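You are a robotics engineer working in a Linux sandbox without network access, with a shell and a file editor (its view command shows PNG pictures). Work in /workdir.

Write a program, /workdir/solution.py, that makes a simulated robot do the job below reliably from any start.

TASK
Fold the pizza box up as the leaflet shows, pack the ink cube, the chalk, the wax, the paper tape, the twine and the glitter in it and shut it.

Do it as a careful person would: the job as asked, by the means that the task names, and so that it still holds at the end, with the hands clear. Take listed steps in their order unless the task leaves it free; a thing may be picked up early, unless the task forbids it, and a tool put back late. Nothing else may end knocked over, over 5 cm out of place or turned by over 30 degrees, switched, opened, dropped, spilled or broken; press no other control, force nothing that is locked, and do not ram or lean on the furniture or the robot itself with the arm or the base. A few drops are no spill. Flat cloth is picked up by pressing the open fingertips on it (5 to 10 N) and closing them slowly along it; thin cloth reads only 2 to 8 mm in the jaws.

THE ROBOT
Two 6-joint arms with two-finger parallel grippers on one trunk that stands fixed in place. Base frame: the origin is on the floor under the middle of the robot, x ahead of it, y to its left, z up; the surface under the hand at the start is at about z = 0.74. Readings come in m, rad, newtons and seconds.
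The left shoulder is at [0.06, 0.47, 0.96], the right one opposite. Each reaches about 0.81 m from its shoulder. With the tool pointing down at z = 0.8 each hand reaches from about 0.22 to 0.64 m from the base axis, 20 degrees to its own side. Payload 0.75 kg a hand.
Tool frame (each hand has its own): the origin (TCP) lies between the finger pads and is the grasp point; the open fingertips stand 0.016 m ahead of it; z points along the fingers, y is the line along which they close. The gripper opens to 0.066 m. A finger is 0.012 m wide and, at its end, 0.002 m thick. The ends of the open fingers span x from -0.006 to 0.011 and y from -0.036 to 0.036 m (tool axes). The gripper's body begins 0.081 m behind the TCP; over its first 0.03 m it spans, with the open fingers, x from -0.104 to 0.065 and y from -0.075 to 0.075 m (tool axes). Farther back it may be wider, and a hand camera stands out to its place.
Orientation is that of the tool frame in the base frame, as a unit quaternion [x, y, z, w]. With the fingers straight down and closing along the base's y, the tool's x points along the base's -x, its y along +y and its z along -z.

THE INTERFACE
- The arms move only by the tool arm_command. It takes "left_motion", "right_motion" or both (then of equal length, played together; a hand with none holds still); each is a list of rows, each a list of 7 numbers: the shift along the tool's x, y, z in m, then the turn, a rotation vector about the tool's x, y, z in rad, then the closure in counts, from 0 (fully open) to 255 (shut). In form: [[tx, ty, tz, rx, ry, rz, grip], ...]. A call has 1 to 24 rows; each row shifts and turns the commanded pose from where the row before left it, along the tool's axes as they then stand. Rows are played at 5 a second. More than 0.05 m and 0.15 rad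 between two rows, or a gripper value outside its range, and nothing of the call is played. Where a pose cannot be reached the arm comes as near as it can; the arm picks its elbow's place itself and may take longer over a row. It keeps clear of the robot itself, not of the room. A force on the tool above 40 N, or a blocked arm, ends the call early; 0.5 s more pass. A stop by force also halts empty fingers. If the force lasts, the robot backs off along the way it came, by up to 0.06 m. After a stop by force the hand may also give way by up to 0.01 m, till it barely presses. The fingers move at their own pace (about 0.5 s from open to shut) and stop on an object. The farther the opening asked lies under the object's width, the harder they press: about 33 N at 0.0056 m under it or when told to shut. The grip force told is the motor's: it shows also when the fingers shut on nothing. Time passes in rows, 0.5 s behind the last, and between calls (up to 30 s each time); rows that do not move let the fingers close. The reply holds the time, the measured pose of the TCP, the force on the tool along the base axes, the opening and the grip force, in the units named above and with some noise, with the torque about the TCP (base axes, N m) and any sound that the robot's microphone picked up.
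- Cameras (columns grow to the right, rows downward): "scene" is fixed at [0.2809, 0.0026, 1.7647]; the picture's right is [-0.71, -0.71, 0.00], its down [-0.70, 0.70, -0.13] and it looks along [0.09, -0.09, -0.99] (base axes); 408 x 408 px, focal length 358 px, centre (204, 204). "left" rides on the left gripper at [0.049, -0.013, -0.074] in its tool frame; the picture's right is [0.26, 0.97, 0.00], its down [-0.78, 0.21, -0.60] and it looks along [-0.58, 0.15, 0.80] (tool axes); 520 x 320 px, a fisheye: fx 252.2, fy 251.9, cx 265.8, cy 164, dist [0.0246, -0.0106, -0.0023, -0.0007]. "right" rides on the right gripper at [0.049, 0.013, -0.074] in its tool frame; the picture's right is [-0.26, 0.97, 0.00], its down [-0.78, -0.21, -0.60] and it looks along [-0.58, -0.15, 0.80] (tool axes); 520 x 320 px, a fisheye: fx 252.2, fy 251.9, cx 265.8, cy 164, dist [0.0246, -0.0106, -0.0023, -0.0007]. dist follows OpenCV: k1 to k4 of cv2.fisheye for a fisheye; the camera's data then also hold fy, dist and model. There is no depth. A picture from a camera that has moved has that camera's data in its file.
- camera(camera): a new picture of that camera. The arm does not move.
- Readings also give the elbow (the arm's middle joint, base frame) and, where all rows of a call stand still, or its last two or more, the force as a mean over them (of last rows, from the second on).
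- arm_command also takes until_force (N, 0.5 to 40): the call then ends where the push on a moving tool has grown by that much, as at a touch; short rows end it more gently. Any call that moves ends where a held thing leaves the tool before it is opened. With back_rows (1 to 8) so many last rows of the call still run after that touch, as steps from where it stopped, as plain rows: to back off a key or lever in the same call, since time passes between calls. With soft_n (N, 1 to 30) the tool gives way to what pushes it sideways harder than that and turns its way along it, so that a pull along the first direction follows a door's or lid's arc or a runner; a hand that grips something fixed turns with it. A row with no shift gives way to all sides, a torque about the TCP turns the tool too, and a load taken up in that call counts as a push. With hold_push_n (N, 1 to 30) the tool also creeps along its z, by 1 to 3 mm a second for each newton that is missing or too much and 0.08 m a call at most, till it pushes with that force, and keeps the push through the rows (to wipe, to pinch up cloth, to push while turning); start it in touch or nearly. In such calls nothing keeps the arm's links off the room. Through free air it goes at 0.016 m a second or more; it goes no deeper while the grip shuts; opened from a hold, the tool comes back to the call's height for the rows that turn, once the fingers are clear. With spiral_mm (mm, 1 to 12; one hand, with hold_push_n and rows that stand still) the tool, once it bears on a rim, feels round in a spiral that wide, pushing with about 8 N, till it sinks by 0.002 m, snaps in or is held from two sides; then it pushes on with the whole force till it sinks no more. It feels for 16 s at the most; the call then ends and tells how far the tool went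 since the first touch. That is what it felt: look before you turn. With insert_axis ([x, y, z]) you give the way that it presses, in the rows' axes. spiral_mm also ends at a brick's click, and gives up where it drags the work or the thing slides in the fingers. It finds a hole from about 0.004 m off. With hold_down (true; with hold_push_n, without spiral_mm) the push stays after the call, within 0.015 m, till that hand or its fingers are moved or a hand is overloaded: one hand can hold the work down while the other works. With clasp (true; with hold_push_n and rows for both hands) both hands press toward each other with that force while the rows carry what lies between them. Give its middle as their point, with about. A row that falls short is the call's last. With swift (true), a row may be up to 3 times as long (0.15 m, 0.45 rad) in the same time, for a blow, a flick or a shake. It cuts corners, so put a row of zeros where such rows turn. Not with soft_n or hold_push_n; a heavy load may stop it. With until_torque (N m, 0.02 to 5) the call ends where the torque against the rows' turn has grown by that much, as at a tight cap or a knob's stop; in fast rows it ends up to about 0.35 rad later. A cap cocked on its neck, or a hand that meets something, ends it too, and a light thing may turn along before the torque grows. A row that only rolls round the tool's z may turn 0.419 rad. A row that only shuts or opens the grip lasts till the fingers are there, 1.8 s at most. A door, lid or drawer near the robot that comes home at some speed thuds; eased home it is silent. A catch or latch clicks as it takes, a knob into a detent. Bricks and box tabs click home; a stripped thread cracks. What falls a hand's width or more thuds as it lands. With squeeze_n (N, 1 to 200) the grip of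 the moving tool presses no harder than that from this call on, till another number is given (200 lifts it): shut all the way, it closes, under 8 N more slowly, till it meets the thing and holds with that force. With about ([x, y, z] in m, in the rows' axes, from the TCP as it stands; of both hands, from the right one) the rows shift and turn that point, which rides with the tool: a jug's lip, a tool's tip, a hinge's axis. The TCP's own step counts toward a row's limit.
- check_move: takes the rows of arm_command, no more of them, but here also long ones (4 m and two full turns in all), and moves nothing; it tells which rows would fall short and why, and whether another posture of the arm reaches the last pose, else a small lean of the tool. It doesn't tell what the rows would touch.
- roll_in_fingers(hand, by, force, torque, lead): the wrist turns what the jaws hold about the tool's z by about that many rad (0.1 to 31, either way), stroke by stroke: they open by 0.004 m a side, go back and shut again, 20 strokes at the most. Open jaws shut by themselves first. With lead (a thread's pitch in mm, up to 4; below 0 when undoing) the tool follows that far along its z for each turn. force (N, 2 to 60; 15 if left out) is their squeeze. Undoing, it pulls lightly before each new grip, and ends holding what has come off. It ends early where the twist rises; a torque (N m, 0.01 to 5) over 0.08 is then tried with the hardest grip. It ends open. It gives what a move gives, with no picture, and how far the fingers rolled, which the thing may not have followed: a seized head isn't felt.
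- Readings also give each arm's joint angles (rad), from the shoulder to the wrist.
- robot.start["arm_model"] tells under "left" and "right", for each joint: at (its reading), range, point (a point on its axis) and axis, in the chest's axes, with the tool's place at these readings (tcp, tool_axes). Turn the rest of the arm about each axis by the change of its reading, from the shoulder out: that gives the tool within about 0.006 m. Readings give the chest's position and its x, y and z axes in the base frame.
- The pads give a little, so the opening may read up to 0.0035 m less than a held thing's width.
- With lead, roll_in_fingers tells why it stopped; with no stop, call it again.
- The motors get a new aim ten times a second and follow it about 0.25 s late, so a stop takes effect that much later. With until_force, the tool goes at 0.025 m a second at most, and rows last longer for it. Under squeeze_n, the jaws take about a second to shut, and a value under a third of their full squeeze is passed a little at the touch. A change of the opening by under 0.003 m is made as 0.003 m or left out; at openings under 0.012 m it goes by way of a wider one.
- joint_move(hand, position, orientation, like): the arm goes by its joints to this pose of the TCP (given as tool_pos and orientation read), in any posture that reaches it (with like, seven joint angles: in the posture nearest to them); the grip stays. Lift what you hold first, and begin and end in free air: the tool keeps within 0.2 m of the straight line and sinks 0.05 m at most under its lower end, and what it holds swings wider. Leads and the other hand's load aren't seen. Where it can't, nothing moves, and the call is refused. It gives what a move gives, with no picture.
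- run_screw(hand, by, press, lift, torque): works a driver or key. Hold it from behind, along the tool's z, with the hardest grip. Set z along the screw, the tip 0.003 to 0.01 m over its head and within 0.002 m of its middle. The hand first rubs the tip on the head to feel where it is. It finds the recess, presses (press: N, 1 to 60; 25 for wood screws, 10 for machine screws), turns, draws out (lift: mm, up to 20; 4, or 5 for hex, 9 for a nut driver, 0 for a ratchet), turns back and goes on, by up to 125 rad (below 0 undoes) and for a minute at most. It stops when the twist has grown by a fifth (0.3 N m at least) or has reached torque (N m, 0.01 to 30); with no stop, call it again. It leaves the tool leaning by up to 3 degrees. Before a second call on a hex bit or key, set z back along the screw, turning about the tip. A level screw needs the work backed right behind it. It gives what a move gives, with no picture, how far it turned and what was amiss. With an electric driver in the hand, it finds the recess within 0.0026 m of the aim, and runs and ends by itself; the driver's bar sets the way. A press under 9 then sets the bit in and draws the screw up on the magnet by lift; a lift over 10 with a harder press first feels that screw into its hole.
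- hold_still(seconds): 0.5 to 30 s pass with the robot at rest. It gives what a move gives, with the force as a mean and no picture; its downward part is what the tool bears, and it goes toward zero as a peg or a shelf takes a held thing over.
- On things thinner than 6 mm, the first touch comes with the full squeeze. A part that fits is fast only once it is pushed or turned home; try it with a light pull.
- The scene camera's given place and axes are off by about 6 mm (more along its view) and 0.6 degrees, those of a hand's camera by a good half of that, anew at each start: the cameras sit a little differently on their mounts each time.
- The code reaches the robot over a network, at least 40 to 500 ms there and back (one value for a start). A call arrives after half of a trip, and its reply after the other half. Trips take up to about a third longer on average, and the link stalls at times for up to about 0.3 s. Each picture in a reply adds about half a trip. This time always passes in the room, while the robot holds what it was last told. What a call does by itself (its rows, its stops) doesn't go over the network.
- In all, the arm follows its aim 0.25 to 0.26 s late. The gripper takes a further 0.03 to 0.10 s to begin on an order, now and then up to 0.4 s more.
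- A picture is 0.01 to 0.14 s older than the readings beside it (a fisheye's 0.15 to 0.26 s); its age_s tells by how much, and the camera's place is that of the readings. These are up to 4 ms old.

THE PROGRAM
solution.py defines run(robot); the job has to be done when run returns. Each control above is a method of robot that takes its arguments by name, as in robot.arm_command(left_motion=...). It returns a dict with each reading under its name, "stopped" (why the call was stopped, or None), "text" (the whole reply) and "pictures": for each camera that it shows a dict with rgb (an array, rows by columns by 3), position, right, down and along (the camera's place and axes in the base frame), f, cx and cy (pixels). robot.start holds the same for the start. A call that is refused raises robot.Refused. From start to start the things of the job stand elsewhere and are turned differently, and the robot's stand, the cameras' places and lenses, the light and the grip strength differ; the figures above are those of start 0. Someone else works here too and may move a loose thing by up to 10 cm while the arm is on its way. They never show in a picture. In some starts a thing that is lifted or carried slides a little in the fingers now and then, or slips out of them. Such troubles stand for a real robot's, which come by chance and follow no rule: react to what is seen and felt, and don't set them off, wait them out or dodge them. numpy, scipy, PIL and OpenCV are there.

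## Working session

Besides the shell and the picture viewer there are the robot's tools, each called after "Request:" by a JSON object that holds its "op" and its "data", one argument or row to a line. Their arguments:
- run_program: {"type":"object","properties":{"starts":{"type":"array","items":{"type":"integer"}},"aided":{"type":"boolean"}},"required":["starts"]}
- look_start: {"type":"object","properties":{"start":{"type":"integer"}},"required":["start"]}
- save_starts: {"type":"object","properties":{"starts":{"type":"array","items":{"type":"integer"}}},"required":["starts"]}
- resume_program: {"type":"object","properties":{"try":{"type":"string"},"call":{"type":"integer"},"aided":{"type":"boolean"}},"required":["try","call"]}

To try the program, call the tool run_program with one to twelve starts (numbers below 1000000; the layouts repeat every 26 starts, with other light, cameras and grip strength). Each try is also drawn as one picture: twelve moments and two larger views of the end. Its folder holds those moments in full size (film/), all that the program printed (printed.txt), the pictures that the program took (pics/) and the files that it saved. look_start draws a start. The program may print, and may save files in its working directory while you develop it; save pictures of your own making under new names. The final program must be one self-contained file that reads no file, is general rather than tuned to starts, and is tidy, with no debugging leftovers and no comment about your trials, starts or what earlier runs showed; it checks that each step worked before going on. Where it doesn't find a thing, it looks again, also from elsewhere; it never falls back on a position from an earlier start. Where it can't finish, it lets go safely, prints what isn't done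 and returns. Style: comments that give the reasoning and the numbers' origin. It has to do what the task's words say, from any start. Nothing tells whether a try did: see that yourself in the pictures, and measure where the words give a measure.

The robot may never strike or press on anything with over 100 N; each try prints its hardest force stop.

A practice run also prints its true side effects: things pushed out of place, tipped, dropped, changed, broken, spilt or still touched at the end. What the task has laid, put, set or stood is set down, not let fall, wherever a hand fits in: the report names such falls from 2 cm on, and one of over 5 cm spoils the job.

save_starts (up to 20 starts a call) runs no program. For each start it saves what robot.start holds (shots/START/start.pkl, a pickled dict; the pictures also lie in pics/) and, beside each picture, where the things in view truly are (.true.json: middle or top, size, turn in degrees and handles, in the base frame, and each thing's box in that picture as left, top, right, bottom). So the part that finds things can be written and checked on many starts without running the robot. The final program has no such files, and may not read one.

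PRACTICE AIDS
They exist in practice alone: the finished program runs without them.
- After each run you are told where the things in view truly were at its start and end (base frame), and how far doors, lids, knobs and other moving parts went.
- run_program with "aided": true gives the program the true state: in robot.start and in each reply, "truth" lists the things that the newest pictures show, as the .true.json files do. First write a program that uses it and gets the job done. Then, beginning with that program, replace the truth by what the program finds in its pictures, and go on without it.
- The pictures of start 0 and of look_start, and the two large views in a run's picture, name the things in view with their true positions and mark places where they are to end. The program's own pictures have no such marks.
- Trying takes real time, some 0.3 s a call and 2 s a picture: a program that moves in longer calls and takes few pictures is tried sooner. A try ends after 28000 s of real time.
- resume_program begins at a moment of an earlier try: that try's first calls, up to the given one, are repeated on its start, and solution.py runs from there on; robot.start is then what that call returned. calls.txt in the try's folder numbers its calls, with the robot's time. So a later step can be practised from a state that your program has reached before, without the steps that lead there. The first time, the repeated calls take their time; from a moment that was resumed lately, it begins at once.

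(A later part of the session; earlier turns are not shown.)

```bash
cd /workdir; cat src/80_fold.py src/90_run.py
```

```text
# ---------------------------------------------------------------- folding

KEPT = 0.57                              # the share of its greatest bend that a crease keeps, as measured
FRONT = carried_by("front")
# The states in which the front wall and the lid come to rest. Others would look much the same from above.
RAISED = states({"front": range(0, 61, 4), "top": range(0, 31, 6), "inner": [2]})
UNROLLED = states({"front": range(46, 59, 4), "top": range(20, 61, 8), "inner": range(0, 71, 10)})
ROLLED = [dict.fromkeys(FRONT, 89)]
UNSHUT = states({"back": range(35, 66, 5), "lid": range(0, 61, 6)}) + states({"back": (75, 82, 89), "lid": range(60, 86, 5)})
SHUT = states({"back": (86, 90), "lid": (90, 94)})


class Folder(Planner):
    """The steps of the leaflet. Each crease is bent well past its place, kept there for two seconds and eased back."""

    def __init__(self, robot):
        super().__init__(robot)
        self.more = dict.fromkeys(CREASES, 0.0)          # degrees to bend further where a crease has kept too little

    def catch_edge(self, stroke, grip):
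        """Press a fingertip against the cut edge of a flap that lies flat."""
        box = self.box
        beside = stroke.on_edge(box, 0, off=0.004)
        down = line(stroke.arm.goal, raised(beside, 0.008), 0.02) + line(raised(beside, 0.008), beside, 0.003)
        across = [beside] * 2 + [stroke.on_edge(box, 0, off=0.002)] + [stroke.on_edge(box, 0, f) for f in (0, 3, 6, 8)]
        across += [stroke.on_edge(box, 2, f) for f in np.linspace(10, grip, 3)]
        # The fingertip bears on the table with 4 N till it has the edge, so that it cannot ride over the card.
        self.push(stroke.arm, down + [aim._replace(push=aim.push - 4 * UP) for aim in across])

    def lift_edge(self, stroke):
        """Lift a flat flap by its cut edge and lay it down again. Tells how far it got."""
        arm, box, angle, asked = stroke.arm, self.box, 0.0, 2.0
        grip = 19 * (WALL / stroke.length) ** 0.5            # N; a shorter flap is the stiffer lever
        self.catch_edge(stroke, grip)
        while asked < angle + 35 and angle < stroke.LIFT:
            # The push follows the flap's true angle, which lags behind the one asked for.
            push = stroke.on_edge(box, angle, grip).push
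            self.push(arm, [stroke.on_edge(box, asked + more)._replace(push=push) for more in (2, 4)])
            asked += 4
            rise, run_on = stroke.lifted(box, arm.now)
            if run_on > 0.016:                               # the edge has slipped off the pad
                self.push(arm, [Aim(arm.now.p + UP * 0.005, arm.goal.R, OPEN)])
                break
            angle = rise
        else:
            back = zip(np.linspace(angle, 10, 4), np.linspace(grip, 0.3 * grip, 4))
            self.push(arm, [stroke.on_edge(box, a, f) for a, f in back] + [stroke.on_edge(box, 10, off=0.004)])
        self.hands.move(arm, raised(stroke.on_edge(box, 0, off=0.004), 0.04), rest=1)
        self.estimate.loosen(0.006, 4)
        return angle

    def bend_flap(self, stroke):
        """Push a flap that stands off the table over, and ease it back."""
        arm, box, end = stroke.arm, self.box, stroke.end
        start = box.angles[stroke.name]
        angles = np.r_[np.arange(start, 45, 3), np.arange(max(45, start), end - 15, 5)]
        forces = np.interp(angles, [20, 60, 90], [14, 9, 7]) * (WALL / stroke.length) ** 0.5
        ramp = [stroke.behind(box, start, f) for f in np.linspace(0, forces[0], 4)[:-1]]
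        self.push(arm, line(arm.goal, stroke.behind(box, start, off=0.005), 0.006) + ramp
                  + [stroke.behind(box, a, f) for a, f in zip(angles, forces)])
        asked, got = angles[-1], stroke.bent(box, arm.now)
        for _ in range(4):
            if got < end - 3:
                more = np.linspace(asked, asked + min(20, end - got), 4)[1:]
                self.push(arm, [stroke.behind(box, a, 7) for a in more])
                asked, got = more[-1], stroke.bent(box, arm.now)
        self.hands.wait(2)
        rest = KEPT * got - 8
        back = [stroke.behind(box, a, f) for a, f in zip(np.linspace(got, rest, 8), np.linspace(4, 0, 8))]
        clear = stroke.behind(box, rest, off=0.004)
        self.push(arm, back + [clear] + line(clear, raised(clear, 0.038)))
        self.hands.move(arm, arm.goal._replace(width=OPEN), rest=2)
        self.estimate.loosen(0.006, 3)

    def fold_flap(self, name, arms, stations, wanted):
        """Bend a side, a wing or the lid's flap so that it comes to rest at about the wanted angle."""
        stroke = self.get_ready(FlapStroke.options(arms, name, wanted / KEPT + self.more[name], stations)).stroke
        if self.box.angles[name] < 6:
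            lifted = self.lift_edge(stroke)
            self.estimate.expect({name: 0.6 * max(0, lifted - 11)}, 2)     # the first 11 degrees are elastic
            if lifted < 17:
                raise Failed("its edge slipped off the finger")
            self.look(stroke.arm)
        self.bend_flap(stroke)
        self.estimate.expect(dict.fromkeys(carried_by(name)[1:], -6), 6)   # a side's ears rub on the card under them
        self.measure(states({name: range(0, 130, 4)}), stroke.arm)
        short = wanted - self.box.angles[name]
        self.more[name] += np.clip(short, 0, 5) / KEPT if short < 20 else 0     # with more the finger had slipped

    def fold_ear(self, name, arm):
        hands = self.hands
        stroke = self.get_ready(EarStroke.options([arm], name, 86 / KEPT + self.more[name])).stroke
        box = self.box
        start = box.angles[name]
        hands.follow({arm: line(arm.goal, stroke.aim(box, start, 0.04), 0.015) + [stroke.aim(box, start)]}, rest=4, squeeze_n=10)
        if arm.opening < 0.0005:
            raise Failed("the fingers missed it")
        hands.follow({arm: [stroke.aim(box, a) for a in np.linspace(start, stroke.end, 24)]})
        hands.wait(2)
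        back, last = [stroke.aim(box, a) for a in np.linspace(stroke.end, 95, 9)], stroke.last(box)
        hands.follow({arm: back + line(back[-1], last, 0.003) + [last._replace(width=0.03)]}, rest=2)
        hands.move(arm, raised(arm.goal, 0.04), raised(arm.goal._replace(width=OPEN), 0.05), rest=1, squeeze_n=200)
        self.estimate.expect({stroke.side: 83}, 4)
        self.estimate.loosen(0.003, 2)
        self.measure(states({name: range(-10, 130, 5)}), arm)
        self.more[name] = 8 * (40 < self.box.angles[name] < 80)

    def raise_front(self):
        stroke = self.get_ready(FrontStroke.options(self.arms, "front", 88, (0, -15, 15))).stroke
        arm, paths = stroke.arm, [(stroke.RAISE, (42, 32, 20))]
        if self.box.angles["front"] + self.box.angles["top"] < 20:
            paths.insert(0, (stroke.BREAK, (2, 28, 7)))
            if self.lift_edge(stroke) < 17:
                raise Failed("its edge slipped off the finger")
            self.estimate.expect({"front": 2, "top": 2}, 2)
            self.look(arm)
        box = self.box
        for path, rest in paths:
            ramp = [stroke.against(box, *path[0, :3], path[0, 3] * share) for share in (0, 0.3, 0.6)]
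            over = [stroke.against(box, *node) for a, b in zip(path, path[1:]) for node in np.linspace(a, b, 8)[1:]]
            self.push(arm, line(arm.goal, stroke.against(box, *path[0, :3], off=0.006), 0.006) + ramp + over)
            self.hands.wait(2)
            back = [stroke.against(box, *node) for node in np.linspace(path[-1], (*rest, 0), 10)]
            self.push(arm, back + [stroke.against(box, *rest, off=0.006)])
        self.hands.move(arm, raised(arm.goal._replace(width=OPEN), 0.05), rest=1)
        self.estimate.loosen(0.006, 3)
        self.measure(RAISED, arm)

    def roll_front(self):
        """Roll the wall's top and the inner wall over, and press the tabs home."""
        hands, plan = self.hands, self.get_ready(RollStroke.options(self.arms))
        stroke, arm, box = plan.stroke, plan.stroke.arm, self.box
        path, hands.heard = np.vstack([stroke.start(box), stroke.PATH]), ""
        hands.move(arm, stroke.aim(box, *path[0], off=0.016), step=0.015)
        for a, b in zip(path, path[1:]):
            hands.rub(self.braced(arm, [stroke.aim(box, *node) for node in np.linspace(a, b, 9)[1:]]))
        shut = stroke.aim(box, *stroke.SHUT)._replace(width=0.0)
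        with suppress(Slipped):
            hands.follow(self.braced(arm, [aim._replace(width=0.0) for aim in line(arm.goal, shut, 0.002)]), rest=4, squeeze_n=9)
        if arm.now.p[2] - shut.p[2] > 0.012:
            raise Failed("the inner wall has caught on the ears")
        self.estimate.expect(dict(zip(FRONT, stroke.SHUT)), 1)
        self.let_go()
        self.latch(hands.other(arm), plan.box.carry(plan.helps[1], box))
        hands.move(arm, raised(arm.goal, 0.04), raised(arm.goal._replace(width=OPEN), 0.06), rest=1)
        if self.clicked():                                   # the doubled wall traps the front ears, and they the sides
            self.estimate.expect(dict.fromkeys(["side+", "side-", "front ear+", "front ear-"], 89), 2)
        self.estimate.loosen(0.005, 3)
        self.measure(ROLLED + UNROLLED, arm)

    def clicked(self):
        return "click" in self.hands.heard

    def latch(self, arm, aims):
        """Press the ridge of the wall that the other hand pinches, which drives the tabs into their slots."""
        hands, pincher, way = self.hands, self.hands.other(arm), unit(aims[1].push)
        self.travel(arm, aims[0])
        self.press(arm, aims[1]._replace(push=14 * way))
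        force = 14
        with suppress(Failed):
            # The reading includes the joints' friction, and the robot stops at 40 N of it.
            while not self.clicked() and arm.force[2] < 35 and force < RollStroke.LATCH + 6:
                force += np.clip((36 - arm.force[2]) / 3, 1.5, 5)
                hands.rub({arm: [staying(force * way)]}, rest=2)
        # Without the friction of the pinch the same push seats the tabs fully.
        hands.rub({pincher: [pincher.goal._replace(width=0.02)]}, rest=2, squeeze_n=200)
        with suppress(Failed):
            hands.follow({arm: [staying(np.clip(force, 24, RollStroke.LATCH) * way)] * 2}, rest=4)
        hands.follow({arm: [arm.goal] + through([arm.goal, raised(arm.goal, 0.012), raised(backed(arm.goal, 0.04), 0.025)], 0.01)})

    def raise_back(self):
        hands, stroke = self.hands, self.get_ready(BackStroke.options(self.arms, 95)).stroke
        arm, box = stroke.arm, self.box
        start = box.angles["back"]
        hands.follow({arm: line(arm.goal, stroke.aim(box, start, 0.03), 0.015) + [stroke.aim(box, start)]}, rest=4, squeeze_n=10)
        if arm.opening < 0.0005:
            raise Failed("the fingers missed the wing")
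        hands.follow({arm: [stroke.aim(box, a) for a in np.linspace(start, stroke.end, 32)]})
        hands.wait(2)
        hands.follow({arm: [stroke.aim(box, a) for a in np.linspace(stroke.end, 50, 12)] + [stroke.aim(box, 50, 0.03)]}, rest=2)
        hands.move(arm, backed(arm.goal, 0.04), backed(arm.goal._replace(width=OPEN), 0.06), rest=1, squeeze_n=200)
        self.estimate.expect({"lid": 0}, 3)
        self.estimate.unsettle(["wing" + arm.mark, "back ear+", "back ear-"], 3)
        self.estimate.loosen(0.005, 3)
        self.measure(states({"back": range(0, 70, 2)}), arm)

    def lid_strokes(self):
        return LidStroke.options(self.arms, "back", 90, (0, -20, 20))

    def lower_lid(self, stroke, hold):
        """Stand the back wall up and bend the lid down till its flap is about to pass over the front wall."""
        hands, arm, other, box = self.hands, stroke.arm, self.hands.other(stroke.arm), self.box
        self.park(arm)
        self.travel(other, hold[0])
        self.look(other)
        self.press(other, box.carry(hold, self.box)[1])
        self.arrive(arm, stroke.outline(self.box)[0])
        box = self.box
        start = box.angles["back"], box.angles["lid"]
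        hands.move(arm, stroke.aim(box, *start, off=0.015), step=0.015)
        hands.move(arm, stroke.aim(box, *start), step=0.005)
        nodes = np.r_[np.linspace(start, (90, start[1]), 9)[1:], np.linspace((90, start[1]), (90, 45), 17)[1:]]
        hands.follow({arm: [stroke.aim(box, *node, 2) for node in nodes]})
        lifted = raised(other.goal, 0.004)
        hands.follow({other: [other.goal, lifted] + line(lifted, backed(other.goal, 0.08))})
        hands.follow({arm: [stroke.aim(box, 90, a, 2) for a in np.linspace(45, stroke.LOWERED, 9)[1:]]}, rest=1)
        self.estimate.expect({"back": 89, "lid": stroke.LOWERED}, 3)
        self.estimate.loosen(0.006, 2)
        self.look(arm)

    def shut_lid(self):
        self.let_go()
        hands, plan = self.hands, self.arrange(self.lid_strokes())
        stroke, arm, other = plan.stroke, plan.stroke.arm, hands.other(plan.stroke.arm)
        self.lower_lid(stroke, plan.box.carry(plan.helps[0], self.box))
        box, ahead = self.box, self.box.axes[:, 0]
        hands.move(arm, stroke.jig(box, *stroke.TUCK[0]), step=0.004)
        above, clear, stop = plan.box.carry(plan.helps[1], box)
        self.travel(other, above)
        hands.follow({other: line(above, clear, 0.015) + line(clear, stop, 0.003)})
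        for a, b in zip(stroke.TUCK, stroke.TUCK[1:]):
            aims = [stroke.jig(box, *node) for node in np.linspace(a, b, 5)[1:]]
            hands.rub({arm: aims, other: [stop._replace(push=-max(0, aim.push @ ahead) * ahead) for aim in aims]})
        # A flap that has missed the way in stands on the front wall and keeps the lid from following.
        entered = arm.now.p[2] - arm.goal.p[2] < 0.005
        if entered:
            hands.rub({arm: line(arm.goal, stroke.aim(box, 90, stroke.TUCKED, 3), 0.004)})
            hands.follow({arm: [stroke.aim(box, 90, bend, f) for bend, f in ((85, 5), (90, 6), (90, 11)) for _ in range(3)]})
        hands.move(other, clear, raised(clear, 0.08))
        hands.follow({arm: line(arm.goal, raised(arm.goal, 0.02), 0.004) + line(raised(arm.goal, 0.02), raised(arm.goal, 0.08))})
        if not entered:
            raise Failed("the flap did not go in")
        self.estimate.expect({"flap": 88}, 5)
        self.estimate.loosen(0.005, 3)
        self.measure(SHUT + UNSHUT)


# ---------------------------------------------------------------- the job

# What is to be done, how, the test of whether it is, and the creases to look for again after a mishap.
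Step = namedtuple("Step", "what act done sought")


class Job(Packer):

    TRIES = 5

    def bent_to(self, least):
        return lambda: all(self.box.angles[name] >= degrees for name, degrees in least.items())

    def flap_step(self, what, name, arms, stations, wanted, least):
        return Step(f"fold the {what} up", partial(self.fold_flap, name, arms, stations, wanted),
                    self.bent_to({name: least}), states({name: range(0, 130, 3)}))

    def ear_step(self, ear, arm):
        name, side = ear + arm.mark, "side" + arm.mark
        return Step(f"fold the {arm.name} {ear} in", partial(self.fold_ear, name, arm),
                    self.bent_to({name: 75, side: 72}), states({name: range(-12, 110, 8), side: range(60, 91, 6)}))

    def steps(self, arms):
        """The leaflet's steps, with the packing before the last; of each pair that of the first arm comes first."""
        anywhere, rolled = (0, -25, 25, -50, 50), self.bent_to({"front": 80, "top": 70, "inner": 70})
        return (
            [self.flap_step(arm.name + " side", "side" + arm.mark, [arm], anywhere, 84, 75) for arm in arms]
            + [self.ear_step(ear, arm) for arm in arms for ear in ("front ear", "back ear")]
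            + [Step("raise the front wall", self.raise_front, self.bent_to({"front": 30, "top": 10}), RAISED),
               Step("roll the front wall over and lock it", self.roll_front, lambda: self.clicked() and rolled(), ROLLED + UNROLLED)]
            # A wing that leans outward would land on the side wall. The flap is to press against the front wall.
            + [self.flap_step(arm.name + " wing", "wing" + arm.mark, [arm], (184, 164, 204), 95, 88) for arm in arms]
            + [self.flap_step("lid's flap", "flap", self.arms, anywhere, 64, 55),
               Step("raise the back wall", self.raise_back, self.bent_to({"back": 30}), states({"back": range(0, 70, 2)})),
               Step("make room for the lid", self.make_room, None, None)]
            + [Step(f"pack the {thing.name}", partial(self.pack, thing), partial(self.packed, thing), None) for thing in THINGS]
            + [Step("shut the lid", self.shut_lid, self.bent_to({"back": 82, "lid": 86}), SHUT + UNSHUT)])

    def make_room(self):
        """Where both hands can shut the box they can also fill it; and it is best slid while it is empty."""
        self.let_go()
        with suppress(NoRoom):
            self.arrange(self.lid_strokes())

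    def get_bearings(self):
        for arm in self.arms:
            self.hands.jump(arm, self.home(arm))
        self.survey()
        self.calibrate()
        self.survey()

    def carry_out(self, step):
        """Do a step till it is seen to be done; after each mishap, with the hands withdrawn, look at everything anew."""
        for count in range(self.TRIES):
            try:
                if count:
                    self.withdraw()
                    self.survey()
                    if step.sought:
                        self.measure(step.sought)
                if not (step.done and step.done()):
                    step.act()
                if not step.done or step.done():
                    return True
                print(f"{step.what}: not as it should be yet")
            except (Failed, self.hands.robot.Refused) as why:
                print(f"{step.what}: {why}")
        return False

    def do(self):
        """Gives the steps that are not done."""
        if not self.carry_out(Step("find the box and the things", self.get_bearings, None, None)):
            return self.steps(self.arms)
        # The side that is folded second has the first in the way of the holding hand, so the easier one comes first.
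        steps = self.steps(sorted(self.arms, key=lambda arm: self.plan(self.box, FlapStroke.options([arm], "side" + arm.mark, 147, (0,))).total))
        while steps and self.carry_out(steps[0]):
            steps.pop(0)
        return steps


def run(robot):
    job = Job(robot)
    left = job.do()
    job.withdraw()
    for arm in job.arms:
        with suppress(Failed, robot.Refused):
            job.park(arm)
    print("Not done: " + "; ".join(step.what for step in left) if left else "The box is folded, packed and shut.")
```

```bash
cd /workdir; cat src/85_pack.py src/dbg.py; cat ex/r1.py ex/r2.py
```

```text
# ---------------------------------------------------------------- packing

# Six places on the floor (mm) that leave a finger's room between the things and to the walls.
SLOTS = list(product((-22, 34), (-50, 0, 50)))
Errand = namedtuple("Errand", "arm grasp via place slot")


def grasps(thing, seen):
    """Ways (price, aim) to take a thing by its sides. The tool leans only about the line of the jaws, so that the pads
    lie flat on it. The tips stay 3 mm over what it stands on, and the jaws leave it 4 mm a side."""
    if thing.width:
        jaws = [(seen.yaw + a, thing.width if a % 180 else thing.length) for a in range(0, 360, 90)]
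    else:
        jaws = [(a, thing.length) for a in range(0, 360, 30)]
    options = []
    for (yaw, size), lean in product(jaws, (0, -15, 15, -30, 30)):
        R = about(toward(yaw), lean) @ attitude(0, 0, yaw - 90)
        depth = (thing.height / 2 - 3) * MM - TIP_HALF * abs(R[2, 0])
        tip = seen.foot + UP * thing.height / 2 * MM - R[:, 2] * depth / R[2, 2]
        options.append((abs(lean) / 150 + (size - (thing.width or size)) / 40, Aim(tip, R, (size + 8) * MM)))
    return options


class Packer(Folder):

    SURE = 0.66                          # in a hand's picture true sightings score over 0.75, false ones under 0.62
    CARRY = 0.048                        # a thing's underside over the table: 7 mm over the side walls, and no more

    def on_ground(self, point):
        """The point on the table, a board or the box's floor that lies under this one."""
        on_board = any(cv2.pointPolygonTest(np.float32(corners[:, :2]), tuple(point[:2]), False) > 0 for corners in self.boards)
        in_box = depth_in("floor", self.box.local(point)) > 0
        return np.array([*point[:2], TABLE_Z + (CARD if in_box else BOARD[2] if on_board else 0)])

    def sight(self, view, colours, thing, near, radius):
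        """Look for a thing around a point in a hand's picture, and tell whether it is there."""
        seen = find_thing(view, colours, thing, self.on_ground(near), radius)
        if self.on_ground(seen.foot)[2] != seen.foot[2]:
            seen = find_thing(view, colours, thing, self.on_ground(seen.foot), 0.03)
        if seen.score > self.SURE:
            self.things[thing] = seen
        return seen.score > self.SURE

    def glance(self, arm):
        picture, colours = self.shoot(arm)
        return self.estimate.view(arm.name, picture), colours

    def seek(self, thing):
        """Find a thing from near by: where it was, in the box, on the boards, and all over the table."""
        table = [np.array([x, y, TABLE_Z]) for x in (0.28, 0.48) for y in (0.2, -0.2, 0.38, -0.38)]
        for place in [self.things[thing].foot, self.box.origin] + [corners.mean(0) for corners in self.boards] + table:
            arm = self.nearest_arm(place)
            with suppress(Failed):
                self.turn_to(arm, self.on_ground(place), 0.12)
                if self.sight(*self.glance(arm), thing, place, 0.16):
                    return
        raise Failed("it is not to be found")

    def free_slots(self, thing):
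        taken = [self.box.local(seen.foot)[:2] for other, seen in self.things.items() if other is not thing]
        return [slot for slot in SLOTS if all(np.linalg.norm(place - slot) > 40 for place in taken)]

    def carried(self, grasp, via, place, foot):
        """The corners of the way on which a thing, taken where its underside is at `foot`, gets over its place."""
        start = raised(grasp, TABLE_Z + self.CARRY - foot[2])
        end = raised(place, self.CARRY - CARD)
        return [start] + [Aim(np.r_[point[:2], end.p[2]], end.R, end.width) for point in via] + [end]

    def errands(self, thing, arm, grasp):
        """Ways (price, errand) to bring a thing from this grasp to a free place. Each arm fills its own side first."""
        box, seen = self.box, self.things[thing]
        beside = box.at(-10, np.copysign(135, box.local(seen.foot)[1]), 0)
        turns_tried = wrap(box.yaw - seen.yaw, 90) + np.arange(-135, 136, 15)
        for slot, degrees, via in product(self.free_slots(thing), turns_tried, ([], [beside])):
            R = about(UP, degrees)
            place = Aim(box.at(*slot, 3) + R @ (grasp.p - seen.foot), R @ grasp.R, grasp.width)
            askew = abs(wrap(seen.yaw + degrees - box.yaw, 90)) if thing.width else 0
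            yield ((50 - slot[1] * arm.side) / 100 + abs(degrees) / 600 + askew / 100 + 0.1 * len(via),
                   Errand(arm, grasp, via, place, slot))

    def plan_errand(self, thing, arms):
        """The roomiest way to bring a thing into the box."""
        foot, best = self.things[thing].foot, (2 * NO_ROOM, None)
        walls = [name for name in NAMES if name not in carried_by("back")]
        around = self.clutter(thing) + [Obstacle(self.box.standing(walls), 0.006, -0.001),
                                        Obstacle(self.box.standing(carried_by("back")), 0.025, 0.004)]

        def cost(errand, limit):
            way = through(self.carried(errand.grasp, errand.via, errand.place, foot), 0.04)
            return crowding(errand.arm, [errand.grasp] + way + [errand.place], around, limit)

        for arm in arms:
            for price, grasp in cheapest(grasps(thing, self.things[thing]),
                                         lambda aim, limit: crowding(arm, [raised(aim, 0.06), aim], around, limit), 10):
                for more, errand in cheapest(self.errands(thing, arm, grasp), cost, 1, min(NO_ROOM, best[0] - price)):
                    best = (price + more, errand)
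        if best[1] is None:
            raise Failed("no hand can bring it into the box")
        return best[1]

    def hover(self, thing):
        """Bring a hand over a thing, till a last look finds it where the grasp was planned. Gives the errand."""
        for _ in range(5):
            planned, errand = self.things[thing], self.plan_errand(thing, self.arms)
            self.park(self.hands.other(errand.arm))
            self.travel(errand.arm, backed(errand.grasp, 0.06)._replace(width=OPEN))
            if not self.sight(*self.glance(errand.arm), thing, planned.foot, 0.12):
                self.seek(thing)
                continue
            seen = self.things[thing]
            turned = wrap(seen.yaw - planned.yaw, 90 if thing.width == thing.length else 180)
            if np.linalg.norm(seen.foot - planned.foot) < 0.012 and abs(turned) < 12:
                R = about(UP, turned)
                return errand._replace(grasp=errand.grasp._replace(p=seen.foot + R @ (errand.grasp.p - planned.foot), R=R @ errand.grasp.R))
        raise Failed("it is never where it was just seen")

    def pick(self, thing, errand):
        hands, arm, grasp = self.hands, errand.arm, errand.grasp
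        others = self.obstacles(self.box, but=thing)
        _, (wide,) = roomiest(arm, [(-more * 10, [grasp._replace(width=grasp.width + more)]) for more in (0.02, 0.01, 0)], others, np.inf)
        hands.follow({arm: through([arm.goal, backed(wide, 0.025)], 0.012) + line(backed(wide, 0.025), wide, 0.005)}, rest=1)
        if arm.now.p[2] - wide.p[2] > 0.008:
            raise Failed("a finger has landed on it")
        hands.follow({arm: [grasp._replace(width=0.0)]}, rest=5, squeeze_n=12)       # N; the things weigh a few grams
        if abs(arm.opening + 0.009 - grasp.width) > 0.007:
            raise Failed("the fingers did not get it")

    def set_down(self, arm, place):
        """Lower what the hand holds till it stands, whether or not it has slid in the fingers, and let go."""
        touch = raised(place._replace(width=0.0), -0.002)
        self.hands.follow({arm: line(arm.goal, raised(touch, 0.012), 0.012) + line(raised(touch, 0.012), touch, 0.003)}, rest=1)
        self.hands.follow({arm: [touch._replace(width=arm.opening + 0.008)]}, rest=2)
        self.hands.move(arm, backed(arm.goal, 0.02), raised(backed(arm.goal, 0.02), 0.03), step=0.008, squeeze_n=200)
        self.hands.move(arm, raised(arm.goal._replace(width=OPEN), 0.01), rest=2)

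    def pack(self, thing):
        self.let_go()
        hands, errand = self.hands, self.hover(thing)
        arm, box, seen = errand.arm, self.box, self.things[thing]
        self.pick(thing, errand)
        way = [aim._replace(width=0.0) for aim in self.carried(errand.grasp, errand.via, errand.place, seen.foot)]
        held = errand.grasp.p - seen.foot
        try:
            hands.follow({arm: line(arm.goal, way[0], 0.01) + through(way, 0.02)}, rest=1)
            self.estimate.drift(arm)
            self.estimate.loosen(0.002, 1)
            if not self.look(arm):
                raise Failed("the box is not to be made out")
            self.set_down(arm, box.carry([errand.place], self.box)[0])
        except (Failed, hands.robot.Refused):
            if arm.opening > 0.01:
                self.set_down(arm, arm.now._replace(p=self.on_ground(arm.now.p) + UP * held[2]))
            raise
        finally:
            self.things[thing] = seen._replace(foot=self.on_ground(arm.now.p + arm.now.R[:, 2] * 0.03), score=0)
        self.estimate.loosen(0.002, 1)
        self.look(arm)
        if not self.sight(*self.glance(arm), thing, self.box.at(*errand.slot, 3), 0.05):
            self.seek(thing)


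# ---- development helpers
import pickle, time, sys, types, traceback
np.set_printoptions(precision=1, suppress=True, linewidth=200)
TN = {"right side": "side-", "left side": "side+", "right back ear": "back ear-", "left back ear": "back ear+",
      "right front ear": "front ear-", "left front ear": "front ear+", "right lid wing": "wing-", "left lid wing": "wing+",
      "back wall": "back", "front wall": "front", "wall top": "top", "inner wall": "inner", "lid": "lid", "lid flap": "flap"}
short = lambda k: k.replace("front ear", "fe").replace("back ear", "be").replace("side", "s").replace("wing", "w")
LOGF = None


def log(*a):
    global LOGF
    if LOGF is None:
        LOGF = open("log.txt", "a")
    print(*a, file=LOGF, flush=True)


def truth_of(reply):
    out = {}
    for t in reply.get("truth") or []:
        n = t["name"]
        if n == "pizza box":
            out["box"] = (*t["centre"], wrap(t["yaw"] + 90), t["tilt"])
        elif n.startswith("pizza box ") and "now" in t:
            out[TN.get(n[10:], n[10:])] = t["now"]
        elif n in [x.name for x in THINGS]:
            out[n] = (*t["centre"], t["yaw"], t.get("tilt", 0))
    return out


def draw(view, box, tg=None, sc=2):
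    im = cv2.resize(view.picture["rgb"][..., ::-1], None, fx=sc, fy=sc, interpolation=cv2.INTER_CUBIC)
    for n in NAMES:
        uv = view.project(box.on(n, RINGS[n]))
        cv2.polylines(im, [np.round(np.clip((uv + 0.5) * sc - 0.5, -4000, 4000) * 8).astype("i4")], True, (255, 128, 0), 1, cv2.LINE_AA, 3)
    if tg is not None:
        for u in tg:
            cv2.circle(im, tuple(np.round((u + 0.5) * sc - 0.5).astype(int)), 1, (0, 200, 0), -1)
    return im


class Counting:
    def __init__(self, robot):
        self._r, self.n, self.start, self.Refused, self.truth = robot, 0, robot.start, robot.Refused, {}
        self.known, self.job, self.t = {}, None, 0

    def __getattr__(self, name):
        def call(**kw):
            try:
                r = getattr(self._r, name)(**kw)
            except self.Refused as e:
                log("   !! refused after call", self.n, name, str(e)[:200]); raise
            self.n += 1
            self.t = r.get("t", self.t)
            self.truth = truth_of(r); self.known.update(self.truth)
            if name == "camera" and self.job is not None:
                E = self.job.estimate
                pickle.dump((kw["camera"], r["pictures"][kw["camera"]], dict(self.known), dict(self.truth), E.mean.copy(), E.cov.astype("f8")), open(f"cam{self.n:04d}.pkl", "wb"))
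            if r.get("stopped"):
                log("   !! call", self.n, name, "stopped:", r["stopped"][:150])
            if r.get("heard"):
                log("   !! call", self.n, "heard", r["heard"])
            if "out of reach" in r["text"]:
                log("   !! call", self.n, [l for l in r["text"].split("\n") if "out of reach" in l][0][:250])
            if VERBOSE and name == "arm_command" and self.job is not None:
                PENDING.append(self.n)
            return r
        return call


VERBOSE, PENDING = True, []


def register():
    m = types.ModuleType("devsol")
    for k, v in list(globals().items()):
        if isinstance(v, type) and v.__module__ in ("<run_path>", "__main__", "solution", "devsol", "lay", "builtins", __name__):
            v.__module__ = "devsol"
            setattr(m, k, v)
    sys.modules["devsol"] = m


def save_state(name, job):
    register()
    keep, job.hands.robot = job.hands.robot, None
    pickle.dump((keep.n, job), open(name + ".pkl", "wb"))
    job.hands.robot = keep


def load_state(path, robot):
    register()
    robot.n, job = pickle.load(open(path, "rb"))
    job.hands.robot, robot.job = robot, job
    return job


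def tstr(W, both=False):
    t = W.hands.robot.truth
    f = (lambda k: f"{short(k)}={round(t[k])}/{round(W.box.angles[k])}") if both else (lambda k: f"{short(k)}={round(t[k])}")
    return " ".join(f(k) for k in CREASES if k in t and (abs(t[k]) > 1.5 or both and abs(W.box.angles[k]) > 2))


def err(W):
    t = W.hands.robot.truth.get("box")
    return np.r_[(W.box.origin - t[:3])[:2] * 1000, W.box.yaw - t[3]] if t else "?"


def _wrap(cls, name, after=None, before=None):
    old = getattr(cls, name)
    def new(self, *a, **k):
        if before: before(self, *a, **k)
        t0 = time.process_time()
        out = old(self, *a, **k)
        if after: after(self, out, time.process_time() - t0, *a, **k)
        return out
    setattr(cls, name, new)


def _n(W): return f"[{W.hands.robot.n}]"
def _pose(b): return np.r_[b.origin[:2] * 1000, b.yaw].round()


def instrument():
    def fit(E, out, dt, camera, *a, **k): E.last = f"{out[3]:.2f}"
    _wrap(Estimate, "fit", fit)
    _wrap(Workshop, "look", lambda W, out, dt, arm, sought=None, **k: log(_n(W), "look", arm.name[0], list(sought[0]) if sought else "", out, W.estimate.last, "err", err(W), tstr(W, True), f"{dt:.1f}s"))
    _wrap(Workshop, "watch", lambda W, out, dt, *a: out and log(_n(W), "watch: MOVED", _pose(W.box), err(W)))
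    def survey(W, out, dt):
        t = W.hands.robot.truth
        log(_n(W), "survey", _pose(W.box), W.estimate.last, err(W), "boards", len(W.boards), "leaflet", W.leaflet and np.round(np.array(W.leaflet)[:, :2] * 1000).tolist(),
            " ".join(f"{k.name[:5]}:{s.score:.2f}" + (f"/{np.linalg.norm(s.foot[:2] - t[k.name][:2]) * 1000:.0f}" if k.name in t else "") for k, s in W.things.items()), f"{dt:.1f}s")
    _wrap(Workshop, "survey", survey)
    _wrap(Planner, "slide", None, lambda W, move: log(_n(W), "slide", _pose(W.box), "by", move * [1000, 1000, 1]))
    def arranged(W, plan, dt, strokes):
        s = plan.stroke
        log(_n(W), f"plan {s.name} {s.arm.name} {plan.total:.2f} st={s.station} sw={s.sideways} flip={s.flip} up={getattr(s, 'upright', '')} end={s.end:.0f}", _pose(plan.box),
            [plan.box.local(h[-1].p).round() for h in plan.helps], f"{dt:.1f}s")
    _wrap(Planner, "arrange", arranged)
    _wrap(Folder, "lift_edge", lambda W, out, dt, s: log(_n(W), "lifted", round(out), tstr(W)))
    def sight(W, out, dt, view, colours, thing, near, radius):
        t, s = W.hands.robot.truth.get(thing.name), W.things[thing]
        log(_n(W), "sight", thing.name, out, f"{s.score:.2f}", (s.foot * 1000).round(), round(s.yaw), "local", W.box.local(s.foot).round(), "err", t and ((s.foot[:2] - t[:2]) * 1000).round(), t and round(t[3]), t and t[4])
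    _wrap(Packer, "sight", sight)
    _wrap(Packer, "plan_errand", lambda W, e, dt, thing, arms: log(_n(W), "errand", e.arm.name, e.slot, "via", len(e.via), "lean", round(np.degrees(np.arccos(-e.grasp.R[2, 2]))), "jaws", round(bearing(e.grasp.R[:, 1])), "->", round(bearing(e.place.R[:, 1]) - W.box.yaw), f"{dt:.1f}s"))

    def followed(H, out, dt, paths, *a, **k):
        W = H.robot.job
        if W is None or min(arm.goal.p[2] for arm in paths) > TABLE_Z + 0.11 and not sys._getframe(2).f_code.co_name.endswith("lid"): return
        f = sys._getframe(2)
        while f.f_code.co_name in ("move", "push", "rub", "new", "press"): f = f.f_back
        log("     ", _n(W), f.f_code.co_name, *[f"{arm.name[0]} {W.box.local(arm.now.p).round()} lag {((arm.now.p - arm.goal.p) @ W.box.axes * 1000).round()} F {arm.force.round()} o {arm.opening * 1000:.0f}" for arm in paths], "|", tstr(W), err(W))
    _wrap(Hands, "follow", followed)
    def begin(W, step):
        log(f"== {_n(W)} t={W.hands.robot.t:.0f} cpu={time.process_time():.0f} {step.what}")
        save_state(f"at{W.hands.robot.n:04d}", W)
    _wrap(Job, "carry_out", None, begin)
    _wrap(Workshop, "withdraw", None, lambda W: log(_n(W), "WITHDRAW", "".join(traceback.format_exception(sys.last_exc)[-3:]) if getattr(sys, "last_exc", None) else ""))
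    global print
    import builtins
    def print(*a, **k):
        if "file" not in k: log("PRINT", *a)
        builtins.print(*a, **k)


def start_job(robot):
    instrument()
    robot = Counting(robot)
    job = robot.job = Job(robot)
    return job


def resume_job(robot, path):
    instrument()
    return load_state(path, Counting(robot))


def go_on(job, first, last=None):
    """Carry out the steps from the one whose words hold `first`, up to and with the one that holds `last`."""
    steps = job.steps(job.arms)
    names = [s.what for s in steps]
    i = [k for k, n in enumerate(names) if first in n][0]
    j = [k for k, n in enumerate(names) if last in n][-1] if last else len(names)
    for s in steps[i:j + 1]:
        if not job.carry_out(s):
            print("gave up:", s.what); return False
    return True


_run = run


def run(robot):
    instrument()
    robot = Counting(robot)
    init = Job.__init__
    def new(self, r):
        init(self, r); robot.job = self
    Job.__init__ = new
    _run(robot)
    log("END", robot.n, robot.t, time.process_time())


def run(robot):
    job = resume_job(robot, "/workdir/runs/077_start0/at0195.pkl")
    self = job
    RollStroke.PATH = np.array([(86, 52, 10, 30, 12, 4), (89, 70, 15, 32, 10, 6), (89, 85, 35, 33, 7, 7), (89, 88, 62, 33, 4, 4)])
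    hands, plan = self.hands, self.get_ready(RollStroke.options(self.arms))
    stroke, arm, box = plan.stroke, plan.stroke.arm, self.box
    path, hands.heard = np.vstack([stroke.start(box), stroke.PATH]), ""
    path[0, 3] = 30
    hands.move(arm, stroke.aim(box, *path[0], off=0.016), step=0.015)
    for a, b in zip(path, path[1:]):
        hands.rub(self.braced(arm, [stroke.aim(box, *node) for node in np.linspace(a, b, 9)[1:]]))
    shut = stroke.aim(box, 90, 90, 90, 32, 0)._replace(width=0.0)
    with suppress(Slipped):
        hands.follow(self.braced(arm, [aim._replace(width=0.0) for aim in line(arm.goal, shut, 0.002)]), rest=8, squeeze_n=9)
    for sq in (9, 15, 20, 26, 33, 200):
        log("squeeze", sq)
        hands.rub({arm: [shut]}, rest=8, squeeze_n=sq)
    for h in (2, 4):
        log("raise", h)
        hands.rub({arm: [raised(shut, h * MM)]}, rest=3)
    hands.rub({arm: [arm.goal._replace(width=0.03)]}, rest=3)
    hands.move(arm, raised(arm.goal._replace(width=OPEN), 0.06), rest=1)
    self.look(arm)


def run(robot):
    if robot.start["t"] < 200:
        self = resume_job(robot, "/workdir/runs/077_start7/at0026.pkl")
        def push(self, arm, aims):
            for i in range(0, len(aims), 3 if len(aims) > 30 else 100):
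                self.hands.follow(self.braced(arm, aims[i:i + (3 if len(aims) > 30 else 100)]))
        Workshop.push = push
        self.fold_flap("side+", [self.hands.left], (0, -25, 25, -50, 50), 84)
        return
    self = resume_job(robot, "/workdir/runs/077_start6/at0337.pkl")
    stroke = self.get_ready(FlapStroke.options(self.arms, "flap", 112, (0, -25, 25, -50, 50))).stroke
    arm = stroke.arm
    self.catch_edge(stroke, 10)
    box = self.box
    for f in range(11, 22):
        aim = stroke.on_edge(box, 2, f)
        self.push(arm, [aim._replace(push=aim.push - 4 * UP)])
        log("f", f, "cmd lag", 1000 * np.linalg.norm(arm.chain.links(arm.command, np.zeros(3))[0] - arm.chain.links(arm.q, np.zeros(3))[0]), np.round((arm.command - arm.q) * 1000))
```

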